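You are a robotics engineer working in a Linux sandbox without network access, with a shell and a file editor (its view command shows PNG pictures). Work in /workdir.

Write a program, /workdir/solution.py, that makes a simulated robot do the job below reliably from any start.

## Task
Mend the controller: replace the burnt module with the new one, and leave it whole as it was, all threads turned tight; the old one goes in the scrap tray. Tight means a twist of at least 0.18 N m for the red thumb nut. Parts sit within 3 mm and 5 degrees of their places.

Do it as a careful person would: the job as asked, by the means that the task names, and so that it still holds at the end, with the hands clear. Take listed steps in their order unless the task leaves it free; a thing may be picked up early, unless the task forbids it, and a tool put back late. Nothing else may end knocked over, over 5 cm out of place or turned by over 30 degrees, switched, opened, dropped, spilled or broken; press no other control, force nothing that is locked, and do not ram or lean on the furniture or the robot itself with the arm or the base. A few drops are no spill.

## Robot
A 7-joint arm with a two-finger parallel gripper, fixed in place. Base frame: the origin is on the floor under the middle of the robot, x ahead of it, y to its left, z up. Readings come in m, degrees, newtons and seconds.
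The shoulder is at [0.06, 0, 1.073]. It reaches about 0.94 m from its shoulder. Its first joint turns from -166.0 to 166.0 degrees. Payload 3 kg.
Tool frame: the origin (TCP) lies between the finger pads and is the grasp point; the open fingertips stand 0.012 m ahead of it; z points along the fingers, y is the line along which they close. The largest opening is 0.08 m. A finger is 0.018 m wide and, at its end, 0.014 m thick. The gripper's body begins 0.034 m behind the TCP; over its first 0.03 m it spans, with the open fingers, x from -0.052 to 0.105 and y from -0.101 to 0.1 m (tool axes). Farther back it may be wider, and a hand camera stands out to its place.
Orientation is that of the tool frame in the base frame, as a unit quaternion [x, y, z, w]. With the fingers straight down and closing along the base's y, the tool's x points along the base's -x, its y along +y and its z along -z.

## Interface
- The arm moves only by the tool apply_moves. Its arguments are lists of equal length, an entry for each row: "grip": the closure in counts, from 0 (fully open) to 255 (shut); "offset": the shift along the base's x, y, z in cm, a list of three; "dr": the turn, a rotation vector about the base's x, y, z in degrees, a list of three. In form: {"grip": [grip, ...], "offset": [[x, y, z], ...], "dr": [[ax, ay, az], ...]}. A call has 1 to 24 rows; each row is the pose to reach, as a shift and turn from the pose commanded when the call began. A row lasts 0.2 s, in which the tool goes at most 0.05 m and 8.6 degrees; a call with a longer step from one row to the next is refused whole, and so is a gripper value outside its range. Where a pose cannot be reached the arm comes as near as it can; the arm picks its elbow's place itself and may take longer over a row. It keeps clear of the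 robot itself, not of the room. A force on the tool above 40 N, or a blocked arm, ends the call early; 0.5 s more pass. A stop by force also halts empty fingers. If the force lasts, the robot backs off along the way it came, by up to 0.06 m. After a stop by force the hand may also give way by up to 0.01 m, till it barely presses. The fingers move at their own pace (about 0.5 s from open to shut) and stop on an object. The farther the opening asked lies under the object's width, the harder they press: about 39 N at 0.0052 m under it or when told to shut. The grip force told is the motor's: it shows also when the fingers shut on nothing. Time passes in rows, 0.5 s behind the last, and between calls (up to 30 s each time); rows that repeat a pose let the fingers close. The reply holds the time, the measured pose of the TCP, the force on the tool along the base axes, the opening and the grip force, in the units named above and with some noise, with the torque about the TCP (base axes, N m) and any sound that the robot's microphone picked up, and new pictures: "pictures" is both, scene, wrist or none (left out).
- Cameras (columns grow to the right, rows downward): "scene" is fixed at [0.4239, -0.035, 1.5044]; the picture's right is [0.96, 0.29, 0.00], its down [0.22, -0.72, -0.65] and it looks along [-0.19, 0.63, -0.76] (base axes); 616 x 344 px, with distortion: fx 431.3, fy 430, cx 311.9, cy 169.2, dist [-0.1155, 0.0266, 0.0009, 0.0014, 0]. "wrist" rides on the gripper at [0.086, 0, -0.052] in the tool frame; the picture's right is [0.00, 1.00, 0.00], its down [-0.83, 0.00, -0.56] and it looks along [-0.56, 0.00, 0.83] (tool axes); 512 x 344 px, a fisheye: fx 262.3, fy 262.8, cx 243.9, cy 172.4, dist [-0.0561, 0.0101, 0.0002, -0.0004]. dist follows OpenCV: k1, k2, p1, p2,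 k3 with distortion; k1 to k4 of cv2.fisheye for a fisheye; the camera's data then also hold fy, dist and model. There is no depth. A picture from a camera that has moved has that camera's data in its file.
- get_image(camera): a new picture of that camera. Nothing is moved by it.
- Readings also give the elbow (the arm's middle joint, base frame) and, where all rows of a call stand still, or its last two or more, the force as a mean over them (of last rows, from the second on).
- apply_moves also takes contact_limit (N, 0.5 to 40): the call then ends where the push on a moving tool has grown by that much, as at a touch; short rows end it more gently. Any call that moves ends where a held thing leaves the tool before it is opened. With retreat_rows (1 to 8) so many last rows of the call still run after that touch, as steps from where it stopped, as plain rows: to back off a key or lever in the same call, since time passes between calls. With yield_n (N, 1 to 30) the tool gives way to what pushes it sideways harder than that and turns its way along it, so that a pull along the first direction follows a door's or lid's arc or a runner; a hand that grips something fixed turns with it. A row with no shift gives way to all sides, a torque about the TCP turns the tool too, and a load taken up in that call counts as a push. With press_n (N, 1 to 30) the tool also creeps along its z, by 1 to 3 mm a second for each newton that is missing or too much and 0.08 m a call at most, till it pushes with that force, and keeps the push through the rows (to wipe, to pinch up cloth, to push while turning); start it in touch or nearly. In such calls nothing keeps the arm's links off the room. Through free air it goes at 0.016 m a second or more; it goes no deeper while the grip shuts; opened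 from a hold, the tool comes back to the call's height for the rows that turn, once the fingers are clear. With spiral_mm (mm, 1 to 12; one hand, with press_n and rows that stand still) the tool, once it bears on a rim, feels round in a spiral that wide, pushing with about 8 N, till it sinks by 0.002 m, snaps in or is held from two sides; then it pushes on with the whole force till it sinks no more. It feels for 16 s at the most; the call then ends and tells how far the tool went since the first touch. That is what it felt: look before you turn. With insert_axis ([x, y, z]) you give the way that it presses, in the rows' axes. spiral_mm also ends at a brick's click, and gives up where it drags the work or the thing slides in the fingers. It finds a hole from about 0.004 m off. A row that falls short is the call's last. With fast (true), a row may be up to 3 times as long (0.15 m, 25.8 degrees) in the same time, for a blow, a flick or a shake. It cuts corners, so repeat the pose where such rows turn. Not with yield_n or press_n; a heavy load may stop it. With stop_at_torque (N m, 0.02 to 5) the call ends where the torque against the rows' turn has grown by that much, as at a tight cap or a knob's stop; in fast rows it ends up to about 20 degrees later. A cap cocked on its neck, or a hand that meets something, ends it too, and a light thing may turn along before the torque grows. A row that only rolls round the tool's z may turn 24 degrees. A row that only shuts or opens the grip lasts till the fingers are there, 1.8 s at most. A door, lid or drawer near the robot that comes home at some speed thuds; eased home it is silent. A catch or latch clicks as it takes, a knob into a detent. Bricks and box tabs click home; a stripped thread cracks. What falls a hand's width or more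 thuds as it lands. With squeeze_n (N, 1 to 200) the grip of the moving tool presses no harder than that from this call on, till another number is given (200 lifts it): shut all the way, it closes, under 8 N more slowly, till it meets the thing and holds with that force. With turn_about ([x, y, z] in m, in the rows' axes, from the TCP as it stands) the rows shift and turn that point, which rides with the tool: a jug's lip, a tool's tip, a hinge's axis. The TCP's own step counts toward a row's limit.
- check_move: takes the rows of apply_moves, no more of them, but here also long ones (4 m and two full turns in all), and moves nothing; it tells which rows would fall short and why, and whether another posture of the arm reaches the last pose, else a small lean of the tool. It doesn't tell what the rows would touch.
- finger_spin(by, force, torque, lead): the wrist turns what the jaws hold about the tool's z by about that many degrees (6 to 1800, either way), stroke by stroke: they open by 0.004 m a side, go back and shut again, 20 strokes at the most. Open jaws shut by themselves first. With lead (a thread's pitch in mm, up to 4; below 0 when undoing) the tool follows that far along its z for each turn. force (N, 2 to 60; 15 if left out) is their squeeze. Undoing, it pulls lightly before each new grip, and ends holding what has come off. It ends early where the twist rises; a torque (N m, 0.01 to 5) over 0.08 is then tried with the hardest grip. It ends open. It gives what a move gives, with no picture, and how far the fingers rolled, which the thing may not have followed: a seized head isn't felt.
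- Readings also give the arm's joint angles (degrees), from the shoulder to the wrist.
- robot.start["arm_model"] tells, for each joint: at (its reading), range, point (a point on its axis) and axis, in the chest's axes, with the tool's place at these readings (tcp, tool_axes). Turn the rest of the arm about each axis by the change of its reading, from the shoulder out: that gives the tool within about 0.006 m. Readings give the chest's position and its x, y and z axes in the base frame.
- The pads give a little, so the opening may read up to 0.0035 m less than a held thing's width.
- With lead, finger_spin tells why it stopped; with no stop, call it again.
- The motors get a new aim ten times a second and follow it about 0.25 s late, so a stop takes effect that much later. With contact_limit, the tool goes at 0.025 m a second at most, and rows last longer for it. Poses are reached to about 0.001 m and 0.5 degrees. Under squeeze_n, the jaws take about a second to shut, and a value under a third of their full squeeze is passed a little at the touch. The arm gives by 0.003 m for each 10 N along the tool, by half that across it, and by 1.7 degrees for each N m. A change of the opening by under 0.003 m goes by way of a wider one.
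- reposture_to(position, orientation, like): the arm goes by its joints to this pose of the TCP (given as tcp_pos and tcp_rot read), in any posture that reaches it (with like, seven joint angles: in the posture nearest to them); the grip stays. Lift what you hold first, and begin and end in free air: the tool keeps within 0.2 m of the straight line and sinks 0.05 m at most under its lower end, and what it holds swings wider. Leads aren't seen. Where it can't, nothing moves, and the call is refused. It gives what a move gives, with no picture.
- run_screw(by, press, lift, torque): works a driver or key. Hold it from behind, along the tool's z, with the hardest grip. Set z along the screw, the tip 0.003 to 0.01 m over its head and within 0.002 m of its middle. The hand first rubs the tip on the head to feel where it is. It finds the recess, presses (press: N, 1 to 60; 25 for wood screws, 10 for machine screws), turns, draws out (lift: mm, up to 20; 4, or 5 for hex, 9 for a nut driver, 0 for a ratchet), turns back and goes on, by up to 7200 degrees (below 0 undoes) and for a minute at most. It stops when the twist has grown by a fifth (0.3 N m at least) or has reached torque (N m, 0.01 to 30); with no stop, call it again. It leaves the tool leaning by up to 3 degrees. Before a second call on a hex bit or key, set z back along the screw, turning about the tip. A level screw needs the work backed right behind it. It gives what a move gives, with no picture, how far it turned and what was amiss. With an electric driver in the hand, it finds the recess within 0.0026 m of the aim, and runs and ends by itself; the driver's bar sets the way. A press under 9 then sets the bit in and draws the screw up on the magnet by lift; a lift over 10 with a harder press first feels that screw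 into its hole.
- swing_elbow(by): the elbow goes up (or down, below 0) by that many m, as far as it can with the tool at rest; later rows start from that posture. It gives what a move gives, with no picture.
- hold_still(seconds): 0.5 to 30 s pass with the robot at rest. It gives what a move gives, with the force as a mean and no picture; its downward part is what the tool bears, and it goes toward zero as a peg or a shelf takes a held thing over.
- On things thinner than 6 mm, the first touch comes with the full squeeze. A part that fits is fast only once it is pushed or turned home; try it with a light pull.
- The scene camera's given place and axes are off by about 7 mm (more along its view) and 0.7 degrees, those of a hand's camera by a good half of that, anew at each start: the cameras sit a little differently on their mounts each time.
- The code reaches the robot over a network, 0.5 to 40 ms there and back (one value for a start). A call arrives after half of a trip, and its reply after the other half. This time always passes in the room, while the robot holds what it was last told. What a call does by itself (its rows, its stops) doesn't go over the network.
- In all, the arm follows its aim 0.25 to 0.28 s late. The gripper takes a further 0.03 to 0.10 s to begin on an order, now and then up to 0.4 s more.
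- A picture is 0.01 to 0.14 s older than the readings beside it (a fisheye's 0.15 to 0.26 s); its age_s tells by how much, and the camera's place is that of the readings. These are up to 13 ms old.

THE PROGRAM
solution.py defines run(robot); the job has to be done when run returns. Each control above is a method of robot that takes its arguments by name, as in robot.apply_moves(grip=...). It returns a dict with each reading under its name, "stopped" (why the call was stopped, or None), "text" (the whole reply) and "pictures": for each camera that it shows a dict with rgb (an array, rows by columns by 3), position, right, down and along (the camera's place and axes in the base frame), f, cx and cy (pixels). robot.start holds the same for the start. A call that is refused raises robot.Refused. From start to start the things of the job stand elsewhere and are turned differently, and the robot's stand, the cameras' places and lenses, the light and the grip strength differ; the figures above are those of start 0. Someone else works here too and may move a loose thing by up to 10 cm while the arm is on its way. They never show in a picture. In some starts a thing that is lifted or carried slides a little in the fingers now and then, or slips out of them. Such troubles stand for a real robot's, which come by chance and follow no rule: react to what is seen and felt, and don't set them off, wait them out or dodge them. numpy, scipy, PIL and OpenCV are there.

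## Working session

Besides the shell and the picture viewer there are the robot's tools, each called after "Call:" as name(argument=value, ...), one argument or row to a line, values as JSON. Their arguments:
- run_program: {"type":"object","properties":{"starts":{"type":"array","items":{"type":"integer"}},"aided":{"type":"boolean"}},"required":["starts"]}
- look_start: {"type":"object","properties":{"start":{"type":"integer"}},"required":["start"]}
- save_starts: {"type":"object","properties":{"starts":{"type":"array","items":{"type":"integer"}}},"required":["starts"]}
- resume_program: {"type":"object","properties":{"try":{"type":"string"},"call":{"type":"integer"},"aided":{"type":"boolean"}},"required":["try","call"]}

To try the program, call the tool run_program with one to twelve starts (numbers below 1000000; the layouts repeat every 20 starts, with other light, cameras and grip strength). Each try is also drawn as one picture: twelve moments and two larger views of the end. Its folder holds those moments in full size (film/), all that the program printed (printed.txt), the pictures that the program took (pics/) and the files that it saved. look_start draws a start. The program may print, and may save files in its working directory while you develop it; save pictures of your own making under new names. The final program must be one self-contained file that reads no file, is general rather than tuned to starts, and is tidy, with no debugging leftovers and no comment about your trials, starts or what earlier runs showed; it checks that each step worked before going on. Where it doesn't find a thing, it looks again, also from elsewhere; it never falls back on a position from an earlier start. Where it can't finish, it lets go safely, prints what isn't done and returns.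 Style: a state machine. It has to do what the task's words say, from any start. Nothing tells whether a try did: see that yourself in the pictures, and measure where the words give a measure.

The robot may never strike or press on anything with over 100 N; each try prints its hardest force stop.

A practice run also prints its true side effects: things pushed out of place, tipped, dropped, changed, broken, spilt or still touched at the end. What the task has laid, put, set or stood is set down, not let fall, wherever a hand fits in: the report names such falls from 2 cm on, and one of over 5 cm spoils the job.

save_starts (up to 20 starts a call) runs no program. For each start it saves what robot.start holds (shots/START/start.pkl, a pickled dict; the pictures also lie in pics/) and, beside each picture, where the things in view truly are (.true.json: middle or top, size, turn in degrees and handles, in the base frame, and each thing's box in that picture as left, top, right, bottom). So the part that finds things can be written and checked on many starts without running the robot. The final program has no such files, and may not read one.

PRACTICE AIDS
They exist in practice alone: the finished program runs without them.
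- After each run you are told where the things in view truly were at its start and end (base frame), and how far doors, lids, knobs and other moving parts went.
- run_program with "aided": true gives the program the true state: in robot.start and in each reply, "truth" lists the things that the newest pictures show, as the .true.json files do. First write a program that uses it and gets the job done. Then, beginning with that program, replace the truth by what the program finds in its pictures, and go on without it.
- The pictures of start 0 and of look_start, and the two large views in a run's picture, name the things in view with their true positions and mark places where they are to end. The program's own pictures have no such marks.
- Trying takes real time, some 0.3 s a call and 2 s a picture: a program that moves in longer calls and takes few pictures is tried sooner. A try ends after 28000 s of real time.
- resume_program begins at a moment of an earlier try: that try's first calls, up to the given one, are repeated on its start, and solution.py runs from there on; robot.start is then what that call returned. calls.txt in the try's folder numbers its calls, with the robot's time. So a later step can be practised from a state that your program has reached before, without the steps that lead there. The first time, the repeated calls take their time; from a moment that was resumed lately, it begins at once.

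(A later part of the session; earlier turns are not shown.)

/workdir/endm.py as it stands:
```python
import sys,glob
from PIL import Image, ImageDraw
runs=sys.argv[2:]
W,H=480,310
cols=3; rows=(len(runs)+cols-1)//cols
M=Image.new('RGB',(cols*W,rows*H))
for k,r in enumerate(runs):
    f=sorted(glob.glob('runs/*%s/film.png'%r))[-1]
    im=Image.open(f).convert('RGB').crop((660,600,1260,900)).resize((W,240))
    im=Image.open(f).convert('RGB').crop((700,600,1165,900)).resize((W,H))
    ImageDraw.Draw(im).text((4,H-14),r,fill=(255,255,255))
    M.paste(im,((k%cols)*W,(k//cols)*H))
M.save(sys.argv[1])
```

View /workdir/v/e61810.png

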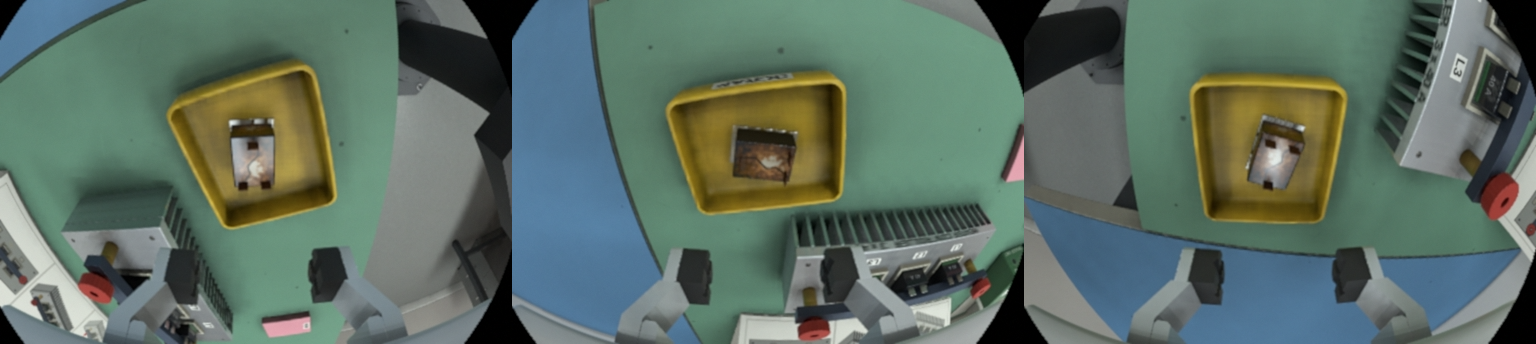

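Call:
run_program(
  starts=[63000,63106,63208,63312,63414,63516,63617,63719,63804,63915,64009,64103],
)

```text
start 63000: the program ran to its end; ended at 1169 s after 357 calls; force stops 0; side effects: none; picture: runs/027_start63000/film.png
truly, at the start (base frame, m): power module middle [0.392, 0.562, 0.799], turned -45.0 degrees; new module middle [0.276, 0.613, 0.754], turned 85.0 degrees; power module middle [0.463, 0.491, 0.799], turned -45.0 degrees; clamp bar middle [0.428, 0.527, 0.81], turned -45.0 degrees; red thumb nut middle [0.359, 0.596, 0.822], turned -45.0 degrees; red thumb nut middle [0.497, 0.457, 0.822], turned -45.0 degrees; burnt module middle [0.428, 0.527, 0.799], turned -45.0 degrees; scrap tray top [0.41, 0.353, 0.744], turned -65.0 degrees; scrap tray middle [0.41, 0.353, 0.752], turned -65.0 degrees
truly, at the end (base frame, m): power module middle [0.392, 0.561, 0.799], turned -45.0 degrees; new module middle [0.428, 0.526, 0.799], turned -45.0 degrees; power module middle [0.463, 0.49, 0.799], turned -45.0 degrees; clamp bar middle [0.428, 0.526, 0.81], turned -45.0 degrees; red thumb nut middle [0.358, 0.595, 0.822], turned 89.0 degrees; red thumb nut middle [0.497, 0.456, 0.822], turned 90.0 degrees; burnt module middle [0.412, 0.351, 0.758], turned -50.0 degrees; scrap tray top [0.41, 0.353, 0.744], turned -65.0 degrees; heater controller block middle [0.427, 0.526, 0.782], turned -45.0 degrees; scrap tray middle [0.41, 0.353, 0.752], turned -65.0 degrees; pink foam pad middle [0.219, 0.559, 0.746], turned -42.0 degrees; leaflet middle [0.502, 0.71, 0.873], turned -43.0 degrees; orange plug middle [0.184, 0.772, 0.746], turned -45.0 degrees; orange lead middle [0.092, 0.715, 0.743]
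Done: the new module is in, both nuts are tight and the burnt module is in the tray.

start 63106: the program ran to its end; ended at 1159 s after 357 calls; force stops 0; side effects: none; picture: runs/027_start63106/film.png
truly, at the start (base frame, m): power module middle [0.428, 0.527, 0.799], turned -45.0 degrees; new module middle [0.23, 0.594, 0.754], turned -75.0 degrees; power module middle [0.499, 0.456, 0.799], turned -45.0 degrees; clamp bar middle [0.463, 0.491, 0.81], turned -45.0 degrees; red thumb nut middle [0.394, 0.561, 0.822], turned -45.0 degrees; red thumb nut middle [0.532, 0.422, 0.822], turned -45.0 degrees; burnt module middle [0.463, 0.491, 0.799], turned -45.0 degrees; scrap tray top [0.374, 0.388, 0.744], turned -106.0 degrees; scrap tray middle [0.374, 0.388, 0.752], turned -106.0 degrees; heater controller block middle [0.463, 0.491, 0.782], turned -45.0 degrees
truly, at the end (base frame, m): power module middle [0.427, 0.526, 0.799], turned -45.0 degrees; new module middle [0.462, 0.491, 0.799], turned -45.0 degrees; power module middle [0.497, 0.455, 0.799], turned -45.0 degrees; clamp bar middle [0.463, 0.491, 0.81], turned -45.0 degrees; red thumb nut middle [0.393, 0.56, 0.822], turned 94.0 degrees; red thumb nut middle [0.531, 0.421, 0.822], turned 87.0 degrees; burnt module middle [0.373, 0.386, 0.758], turned -46.0 degrees; scrap tray top [0.374, 0.388, 0.744], turned -106.0 degrees; heater controller block middle [0.462, 0.491, 0.782], turned -45.0 degrees; scrap tray middle [0.374, 0.388, 0.752], turned -106.0 degrees; pink foam pad middle [0.222, 0.526, 0.746], turned -33.0 degrees; leaflet middle [0.607, 0.707, 0.873], turned -50.0 degrees; orange plug middle [0.219, 0.737, 0.746], turned -45.0 degrees; orange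 lead middle [0.128, 0.679, 0.743]
Done: the new module is in, both nuts are tight and the burnt module is in the tray.

start 63208: the program ran to its end; ended at 1230 s after 386 calls; force stops 0; side effects: none; picture: runs/027_start63208/film.png
truly, at the start (base frame, m): power module middle [0.23, 0.725, 0.799], turned 0.0 degrees; new module middle [0.182, 0.529, 0.754], turned -155.0 degrees; power module middle [0.33, 0.725, 0.799], turned 0.0 degrees; clamp bar middle [0.28, 0.725, 0.81], turned 0.0 degrees; red thumb nut middle [0.182, 0.725, 0.822], turned 0.0 degrees; red thumb nut middle [0.378, 0.725, 0.822], turned 0.0 degrees; burnt module middle [0.28, 0.725, 0.799], turned 0.0 degrees; scrap tray top [0.332, 0.593, 0.744], turned -82.0 degrees; scrap tray middle [0.332, 0.593, 0.752], turned -82.0 degrees
truly, at the end (base frame, m): power module middle [0.229, 0.723, 0.799], turned 0.0 degrees; new module middle [0.279, 0.723, 0.799], turned 0.0 degrees; power module middle [0.329, 0.722, 0.799], turned 0.0 degrees; clamp bar middle [0.279, 0.722, 0.81], turned 0.0 degrees; red thumb nut middle [0.181, 0.723, 0.822], turned -33.0 degrees; red thumb nut middle [0.377, 0.722, 0.822], turned -44.0 degrees; burnt module middle [0.332, 0.592, 0.758], turned -7.0 degrees; scrap tray top [0.332, 0.593, 0.744], turned -82.0 degrees; heater controller block middle [0.279, 0.722, 0.782], turned 0.0 degrees; scrap tray middle [0.332, 0.593, 0.752], turned -82.0 degrees; pink foam pad middle [0.11, 0.6, 0.746], turned 3.0 degrees; leaflet middle [0.294, 0.951, 0.873], turned -6.0 degrees; orange plug middle [-0.066, 0.726, 0.746], turned 0.0 degrees; orange lead middle [-0.09, 0.621, 0.743]
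Done: the new module is in, both nuts are tight and the burnt module is in the tray.

start 63312: the program ran to its end; ended at 1224 s after 376 calls; force stops 0; side effects: none; picture: runs/027_start63312/film.png
truly, at the start (base frame, m): power module middle [0.675, 0.35, 0.799], turned -45.0 degrees; new module middle [0.603, 0.466, 0.754], turned 178.0 degrees; power module middle [0.746, 0.279, 0.799], turned -45.0 degrees; clamp bar middle [0.711, 0.315, 0.81], turned -45.0 degrees; red thumb nut middle [0.641, 0.384, 0.822], turned -45.0 degrees; red thumb nut middle [0.78, 0.245, 0.822], turned -45.0 degrees; burnt module middle [0.711, 0.315, 0.799], turned -45.0 degrees; scrap tray top [0.578, 0.238, 0.744], turned -68.0 degrees; orange lead middle [0.375, 0.503, 0.743]; black lead middle [0.303, 0.569, 0.743]; pink foam pad middle [0.502, 0.346, 0.746], turned -42.0 degrees; orange plug middle [0.433, 0.594, 0.746], turned -45.0 degrees; orange plug middle [0.467, 0.56, 0.746], turned -45.0 degrees; black plug middle [0.395, 0.626, 0.746], turned -45.0 degrees; black plug middle [0.361, 0.66, 0.746], turned -45.0 degrees; yellow plug middle [0.329, 0.698, 0.746], turned -45.0 degrees
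truly, at the end (base frame, m): power module middle [0.673, 0.35, 0.799], turned -45.0 degrees; new module middle [0.709, 0.315, 0.799], turned -45.0 degrees; power module middle [0.744, 0.28, 0.799], turned -45.0 degrees; clamp bar middle [0.709, 0.315, 0.81], turned -45.0 degrees; red thumb nut middle [0.639, 0.384, 0.822], turned 94.0 degrees; red thumb nut middle [0.778, 0.246, 0.822], turned -96.0 degrees; burnt module middle [0.578, 0.237, 0.758], turned -38.0 degrees; scrap tray top [0.578, 0.238, 0.744], turned -68.0 degrees; heater controller block middle [0.708, 0.315, 0.782], turned -45.0 degrees; scrap tray middle [0.578, 0.238, 0.752], turned -68.0 degrees; leaflet middle [0.789, 0.483, 0.873], turned -44.0 degrees; pink foam pad middle [0.502, 0.346, 0.746], turned -42.0 degrees; orange plug middle [0.467, 0.56, 0.746], turned -45.0 degrees; orange lead middle [0.375, 0.503, 0.743]
Done: the new module is in, both nuts are tight and the burnt module is in the tray.

start 63414: the program ran to its end; ended at 1207 s after 392 calls; force stops 0; side effects: none; picture: runs/027_start63414/film.png
truly, at the start (base frame, m): power module middle [0.392, 0.562, 0.799], turned -45.0 degrees; new module middle [0.267, 0.61, 0.754], turned 140.0 degrees; power module middle [0.463, 0.491, 0.799], turned -45.0 degrees; clamp bar middle [0.428, 0.527, 0.81], turned -45.0 degrees; red thumb nut middle [0.359, 0.596, 0.822], turned -45.0 degrees; red thumb nut middle [0.497, 0.457, 0.822], turned -45.0 degrees; burnt module middle [0.428, 0.527, 0.799], turned -45.0 degrees; scrap tray top [0.474, 0.324, 0.744], turned -49.0 degrees; scrap tray middle [0.474, 0.324, 0.752], turned -49.0 degrees
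truly, at the end (base frame, m): power module middle [0.392, 0.562, 0.799], turned -45.0 degrees; new module middle [0.427, 0.527, 0.799], turned -45.0 degrees; power module middle [0.462, 0.491, 0.799], turned -45.0 degrees; clamp bar middle [0.427, 0.526, 0.81], turned -45.0 degrees; red thumb nut middle [0.358, 0.596, 0.822], turned 99.0 degrees; red thumb nut middle [0.496, 0.457, 0.822], turned 79.0 degrees; burnt module middle [0.476, 0.325, 0.758], turned -48.0 degrees; scrap tray top [0.474, 0.324, 0.744], turned -49.0 degrees; heater controller block middle [0.427, 0.526, 0.782], turned -45.0 degrees; pink foam pad middle [0.219, 0.559, 0.746], turned -42.0 degrees; scrap tray middle [0.474, 0.324, 0.752], turned -49.0 degrees; leaflet middle [0.531, 0.695, 0.873], turned -40.0 degrees; orange plug middle [0.184, 0.772, 0.746], turned -45.0 degrees; orange lead middle [0.092, 0.715, 0.743]
Done: the new module is in, both nuts are tight and the burnt module is in the tray.

start 63516: the program ran to its end; ended at 1297 s after 441 calls; force stops 0; side effects: none; picture: runs/027_start63516/film.png
truly, at the start (base frame, m): power module middle [0.499, 0.598, 0.799], turned -45.0 degrees; new module middle [0.644, 0.452, 0.754], turned -12.0 degrees; power module middle [0.569, 0.527, 0.799], turned -45.0 degrees; clamp bar middle [0.534, 0.562, 0.81], turned -45.0 degrees; red thumb nut middle [0.465, 0.631, 0.822], turned -45.0 degrees; red thumb nut middle [0.603, 0.493, 0.822], turned -45.0 degrees; burnt module middle [0.534, 0.562, 0.799], turned -45.0 degrees; scrap tray top [0.44, 0.465, 0.744], turned -132.0 degrees; pink foam pad middle [0.325, 0.594, 0.746], turned -42.0 degrees; scrap tray middle [0.44, 0.465, 0.752],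 turned -132.0 degrees; orange lead middle [0.198, 0.75, 0.743]; heater controller block middle [0.534, 0.562, 0.782], turned -45.0 degrees
truly, at the end (base frame, m): power module middle [0.498, 0.597, 0.799], turned -45.0 degrees; new module middle [0.533, 0.562, 0.799], turned -45.0 degrees; power module middle [0.568, 0.526, 0.799], turned -45.0 degrees; clamp bar middle [0.533, 0.561, 0.81], turned -46.0 degrees; red thumb nut middle [0.464, 0.631, 0.822], turned 77.0 degrees; red thumb nut middle [0.602, 0.492, 0.822], turned 67.0 degrees; burnt module middle [0.438, 0.465, 0.758], turned -43.0 degrees; scrap tray top [0.44, 0.465, 0.744], turned -132.0 degrees; heater controller block middle [0.533, 0.561, 0.782], turned -45.0 degrees; scrap tray middle [0.44, 0.465, 0.752], turned -132.0 degrees; pink foam pad middle [0.325, 0.594, 0.746], turned -42.0 degrees; leaflet middle [0.707, 0.728, 0.873], turned -53.0 degrees; orange plug middle [0.29, 0.808, 0.746], turned -45.0 degrees; orange lead middle [0.198, 0.75, 0.743]
Could not fit the new module this time: the new module slipped out of the fingers.
Done: the new module is in, both nuts are tight and the burnt module is in the tray.

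start 63617: the program ran to its end; ended at 1223 s after 394 calls; force stops 0; side effects: none; picture: runs/027_start63617/film.png
truly, at the start (base frame, m): power module middle [0.322, 0.633, 0.799], turned -45.0 degrees; new module middle [0.337, 0.742, 0.754], turned -150.0 degrees; power module middle [0.392, 0.562, 0.799], turned -45.0 degrees; clamp bar middle [0.357, 0.598, 0.81], turned -45.0 degrees; red thumb nut middle [0.288, 0.667, 0.822], turned -45.0 degrees; red thumb nut middle [0.426, 0.528, 0.822], turned -45.0 degrees; burnt module middle [0.357, 0.598, 0.799], turned -45.0 degrees; scrap tray top [0.274, 0.495, 0.744], turned 172.0 degrees; scrap tray middle [0.274, 0.495, 0.752], turned 172.0 degrees; heater controller block middle [0.357, 0.598, 0.782], turned -45.0 degrees; pink foam pad middle [0.148, 0.629, 0.746], turned -42.0 degrees
truly, at the end (base frame, m): power module middle [0.322, 0.632, 0.799], turned -45.0 degrees; new module middle [0.358, 0.597, 0.799], turned -45.0 degrees; power module middle [0.393, 0.561, 0.799], turned -45.0 degrees; clamp bar middle [0.357, 0.597, 0.81], turned -45.0 degrees; red thumb nut middle [0.288, 0.666, 0.822], turned 97.0 degrees; red thumb nut middle [0.426, 0.527, 0.822], turned 92.0 degrees; burnt module middle [0.277, 0.494, 0.758], turned -39.0 degrees; scrap tray top [0.274, 0.495, 0.744], turned 172.0 degrees; heater controller block middle [0.357, 0.597, 0.782], turned -45.0 degrees; scrap tray middle [0.274, 0.495, 0.752], turned 172.0 degrees; pink foam pad middle [0.148, 0.629, 0.746], turned -42.0 degrees; leaflet middle [0.525, 0.803, 0.873], turned -40.0 degrees; orange plug middle [0.113, 0.843, 0.746], turned -45.0 degrees; orange lead middle [0.022, 0.785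, 0.743]
Done: the new module is in, both nuts are tight and the burnt module is in the tray.

start 63719: the program ran to its end; ended at 1157 s after 370 calls; force stops 0; side effects: none; picture: runs/027_start63719/film.png
truly, at the start (base frame, m): power module middle [0.322, 0.633, 0.799], turned -45.0 degrees; new module middle [0.185, 0.699, 0.754], turned 36.0 degrees; power module middle [0.392, 0.562, 0.799], turned -45.0 degrees; clamp bar middle [0.357, 0.598, 0.81], turned -45.0 degrees; red thumb nut middle [0.288, 0.667, 0.822], turned -45.0 degrees; red thumb nut middle [0.426, 0.528, 0.822], turned -45.0 degrees; burnt module middle [0.357, 0.598, 0.799], turned -45.0 degrees; scrap tray top [0.367, 0.39, 0.744], turned -40.0 degrees; pink foam pad middle [0.148, 0.629, 0.746], turned -42.0 degrees
truly, at the end (base frame, m): power module middle [0.32, 0.632, 0.799], turned -45.0 degrees; new module middle [0.356, 0.597, 0.799], turned -46.0 degrees; power module middle [0.391, 0.561, 0.799], turned -45.0 degrees; clamp bar middle [0.355, 0.598, 0.81], turned -45.0 degrees; red thumb nut middle [0.286, 0.666, 0.822], turned 91.0 degrees; red thumb nut middle [0.425, 0.527, 0.822], turned 109.0 degrees; burnt module middle [0.368, 0.389, 0.758], turned -40.0 degrees; scrap tray top [0.367, 0.39, 0.744], turned -40.0 degrees; heater controller block middle [0.355, 0.597, 0.782], turned -45.0 degrees; scrap tray middle [0.367, 0.39, 0.752], turned -40.0 degrees; pink foam pad middle [0.148, 0.629, 0.746], turned -42.0 degrees; leaflet middle [0.512, 0.814, 0.873], turned -44.0 degrees; orange plug middle [0.113, 0.843, 0.746], turned -45.0 degrees; orange lead middle [0.022, 0.785, 0.743]
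Done: the new module is in, both nuts are tight and the burnt module is in the tray.

start 63804: the program ran to its end; ended at 1279 s after 399 calls; force stops 0; side effects: none; picture: runs/027_start63804/film.png
truly, at the start (base frame, m): power module middle [0.43, 0.625, 0.799], turned 0.0 degrees; new module middle [0.341, 0.514, 0.766], turned -176.0 degrees; power module middle [0.53, 0.625, 0.799], turned 0.0 degrees; clamp bar middle [0.48, 0.625, 0.81], turned 0.0 degrees; red thumb nut middle [0.382, 0.625, 0.822], turned 0.0 degrees; red thumb nut middle [0.578, 0.625, 0.822], turned 0.0 degrees; burnt module middle [0.48, 0.625, 0.799], turned 0.0 degrees; scrap tray top [0.543, 0.484, 0.744], turned -115.0 degrees; scrap tray middle [0.543, 0.484, 0.752], turned -115.0 degrees; pink foam pad middle [0.31, 0.528, 0.746], turned 5.0 degrees
truly, at the end (base frame, m): power module middle [0.431, 0.621, 0.799], turned -3.0 degrees; new module middle [0.481, 0.619, 0.799], turned -2.0 degrees; power module middle [0.531, 0.616, 0.799], turned -3.0 degrees; clamp bar middle [0.481, 0.618, 0.81], turned -2.0 degrees; red thumb nut middle [0.383, 0.623, 0.822], turned 132.0 degrees; red thumb nut middle [0.579, 0.614, 0.822], turned 140.0 degrees; burnt module middle [0.544, 0.482, 0.758], turned 5.0 degrees; scrap tray top [0.543, 0.484, 0.744], turned -115.0 degrees; heater controller block middle [0.481, 0.618, 0.782], turned -3.0 degrees; scrap tray middle [0.543, 0.484, 0.752], turned -115.0 degrees; pink foam pad middle [0.31, 0.528, 0.746], turned 5.0 degrees; leaflet middle [0.458, 0.858, 0.873], turned -7.0 degrees; orange plug middle [0.134, 0.626, 0.746], turned 0.0 degrees; orange lead middle [0.11, 0.521, 0.743]
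Done: the new module is in, both nuts are tight and the burnt module is in the tray.

start 63915: the program ran to its end; ended at 1201 s after 393 calls; force stops 0; side effects: none; picture: runs/027_start63915/film.png
truly, at the start (base frame, m): power module middle [0.357, 0.598, 0.799], turned -45.0 degrees; new module middle [0.308, 0.441, 0.754], turned 134.0 degrees; power module middle [0.428, 0.527, 0.799], turned -45.0 degrees; clamp bar middle [0.392, 0.562, 0.81], turned -45.0 degrees; red thumb nut middle [0.323, 0.631, 0.822], turned -45.0 degrees; red thumb nut middle [0.462, 0.493, 0.822], turned -45.0 degrees; burnt module middle [0.392, 0.562, 0.799], turned -45.0 degrees; scrap tray top [0.382, 0.397, 0.744], turned -40.0 degrees; scrap tray middle [0.382, 0.397, 0.752], turned -40.0 degrees; heater controller block middle [0.392, 0.562, 0.782], turned -45.0 degrees; pink foam pad middle [0.184, 0.594, 0.746], turned -42.0 degrees
truly, at the end (base frame, m): power module middle [0.357, 0.598, 0.799], turned -45.0 degrees; new module middle [0.392, 0.563, 0.799], turned -45.0 degrees; power module middle [0.427, 0.527, 0.799], turned -45.0 degrees; clamp bar middle [0.391, 0.562, 0.81], turned -45.0 degrees; red thumb nut middle [0.323, 0.632, 0.822], turned 101.0 degrees; red thumb nut middle [0.461, 0.493, 0.822], turned 100.0 degrees; burnt module middle [0.384, 0.396, 0.758], turned -42.0 degrees; scrap tray top [0.382, 0.397, 0.744], turned -40.0 degrees; heater controller block middle [0.392, 0.562, 0.782], turned -45.0 degrees; scrap tray middle [0.382, 0.397, 0.752], turned -40.0 degrees; pink foam pad middle [0.184, 0.594, 0.746], turned -42.0 degrees; leaflet middle [0.546, 0.771, 0.873], turned -56.0 degrees; orange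 plug middle [0.148, 0.808, 0.746], turned -45.0 degrees; orange lead middle [0.057, 0.75, 0.743]
Could not fit the new module this time: the new module slipped out of the fingers.
Done: the new module is in, both nuts are tight and the burnt module is in the tray.

start 64009: the program ran to its end; ended at 1253 s after 414 calls; force stops 0; side effects: none; picture: runs/027_start64009/film.png
truly, at the start (base frame, m): power module middle [0.675, 0.42, 0.799], turned -90.0 degrees; new module middle [0.617, 0.57, 0.754], turned -148.0 degrees; power module middle [0.675, 0.32, 0.799], turned -90.0 degrees; clamp bar middle [0.675, 0.37, 0.81], turned -90.0 degrees; red thumb nut middle [0.675, 0.468, 0.822], turned -90.0 degrees; red thumb nut middle [0.675, 0.272, 0.822], turned -90.0 degrees; burnt module middle [0.675, 0.37, 0.799], turned -90.0 degrees; scrap tray top [0.531, 0.24, 0.744], turned -80.0 degrees; scrap tray middle [0.531, 0.24, 0.752], turned -80.0 degrees; heater controller block middle [0.675, 0.37, 0.782], turned -90.0 degrees; leaflet middle [0.854, 0.398, 0.873], turned -88.0 degrees
truly, at the end (base frame, m): power module middle [0.674, 0.42, 0.799], turned -91.0 degrees; new module middle [0.674, 0.37, 0.799], turned -90.0 degrees; power module middle [0.673, 0.321, 0.799], turned -91.0 degrees; clamp bar middle [0.674, 0.372, 0.81], turned -91.0 degrees; red thumb nut middle [0.675, 0.469, 0.822], turned 47.0 degrees; red thumb nut middle [0.673, 0.273, 0.822], turned -129.0 degrees; burnt module middle [0.532, 0.24, 0.758], turned -96.0 degrees; scrap tray top [0.531, 0.24, 0.744], turned -80.0 degrees; heater controller block middle [0.674, 0.371, 0.782], turned -91.0 degrees; scrap tray middle [0.531, 0.24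, 0.752], turned -80.0 degrees; leaflet middle [0.854, 0.398, 0.873], turned -88.0 degrees; pink foam pad middle [0.55, 0.54, 0.746], turned -87.0 degrees; orange plug middle [0.676, 0.716, 0.746], turned -90.0 degrees; orange lead middle [0.57, 0.74, 0.743]
Done: the new module is in, both nuts are tight and the burnt module is in the tray.

start 64103: the program ran to its end; ended at 1253 s after 383 calls; force stops 0; side effects: none; picture: runs/027_start64103/film.png
truly, at the start (base frame, m): power module middle [0.392, 0.491, 0.799], turned -45.0 degrees; new module middle [0.178, 0.545, 0.76], turned 13.0 degrees; power module middle [0.463, 0.421, 0.799], turned -45.0 degrees; clamp bar middle [0.428, 0.456, 0.81], turned -45.0 degrees; red thumb nut middle [0.359, 0.525, 0.822], turned -45.0 degrees; red thumb nut middle [0.497, 0.387, 0.822], turned -45.0 degrees; burnt module middle [0.428, 0.456, 0.799], turned -45.0 degrees; scrap tray top [0.552, 0.291, 0.744], turned 122.0 degrees; scrap tray middle [0.552, 0.291, 0.752], turned 122.0 degrees
truly, at the end (base frame, m): power module middle [0.392, 0.492, 0.799], turned -45.0 degrees; new module middle [0.427, 0.456, 0.799], turned -45.0 degrees; power module middle [0.462, 0.42, 0.799], turned -45.0 degrees; clamp bar middle [0.427, 0.456, 0.81], turned -45.0 degrees; red thumb nut middle [0.358, 0.526, 0.822], turned 61.0 degrees; red thumb nut middle [0.495, 0.386, 0.822], turned 95.0 degrees; burnt module middle [0.551, 0.292, 0.758], turned -14.0 degrees; scrap tray top [0.552, 0.291, 0.744], turned 122.0 degrees; heater controller block middle [0.426, 0.456, 0.782], turned -45.0 degrees; pink foam pad middle [0.213, 0.496, 0.746], turned -74.0 degrees; scrap tray middle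 [0.552, 0.291, 0.752], turned 122.0 degrees; leaflet middle [0.613, 0.651, 0.873], turned -38.0 degrees; orange plug middle [0.184, 0.701, 0.746], turned -45.0 degrees; orange lead middle [0.092, 0.644, 0.743]
Done: the new module is in, both nuts are tight and the burnt module is in the tray.
```

```bash
cd /workdir && python endm.py v/end027.png 63000 63106 63208 63312 63414 63516 63617 63719 63804 63915 64009 64103 && cmp solution.py final_026.py && cmp solution.py runs/027_start64103/solution.py && cmp solution.py runs/026_start61015/solution.py && echo "solution.py is the tested file"; grep -nE "open\(|pickle|truth|^import|^from" solution.py; grep -H "Could not\|Not done" runs/02[67]_*/printed.txt; grep -l "^Done" runs/02[67]_*/printed.txt | wc -l
```

```text
solution.py is the tested file
6:import itertools
7:from collections import Counter
8:from enum import Enum
9:from functools import cached_property, lru_cache
10:from typing import NamedTuple
12:import cv2
13:import numpy as np
14:from scipy import ndimage
15:from scipy.spatial.transform import Rotation
runs/026_start61810/printed.txt:Could not put the burnt module in the scrap tray this time: the burnt module slipped out of the fingers.
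runs/026_start62118/printed.txt:Could not fit the new module this time: the fingers did not close on the new module.
runs/026_start62118/printed.txt:Could not lay the clamp bar on its studs this time: the clamp bar slipped out of the fingers.
runs/027_start63516/printed.txt:Could not fit the new module this time: the new module slipped out of the fingers.
runs/027_start63915/printed.txt:Could not fit the new module this time: the new module slipped out of the fingers.
24
```

View /workdir/v/end027.png

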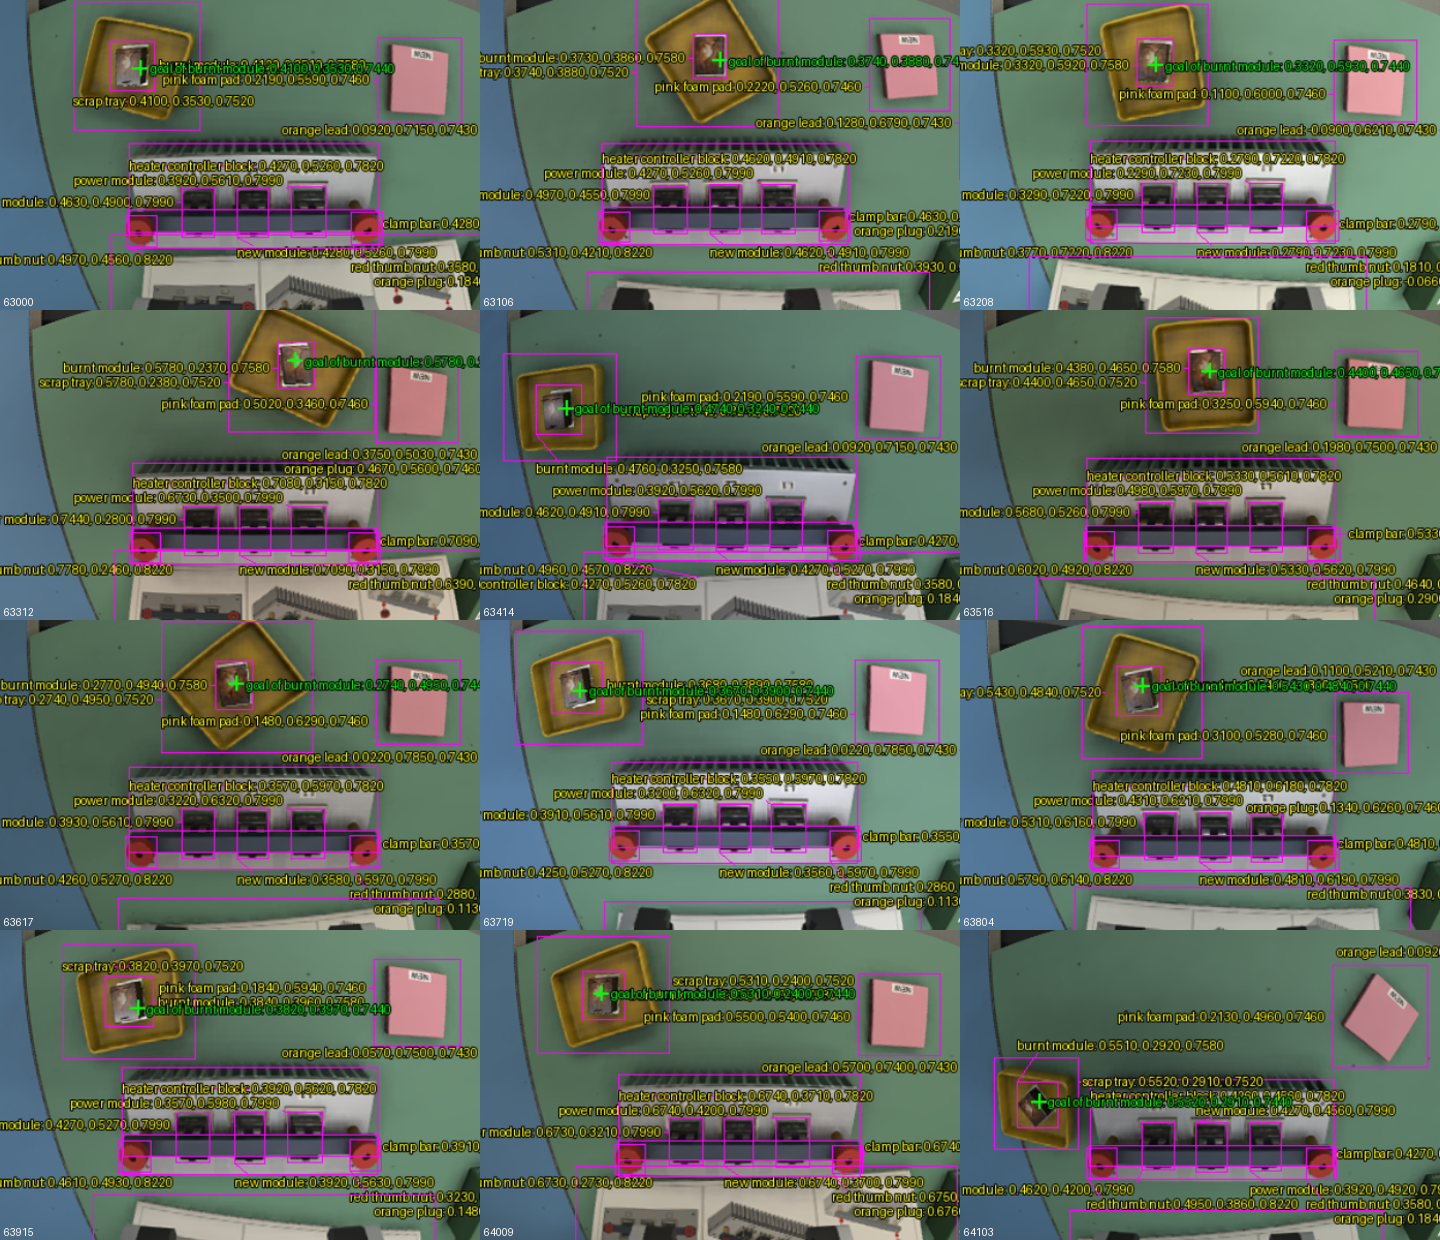

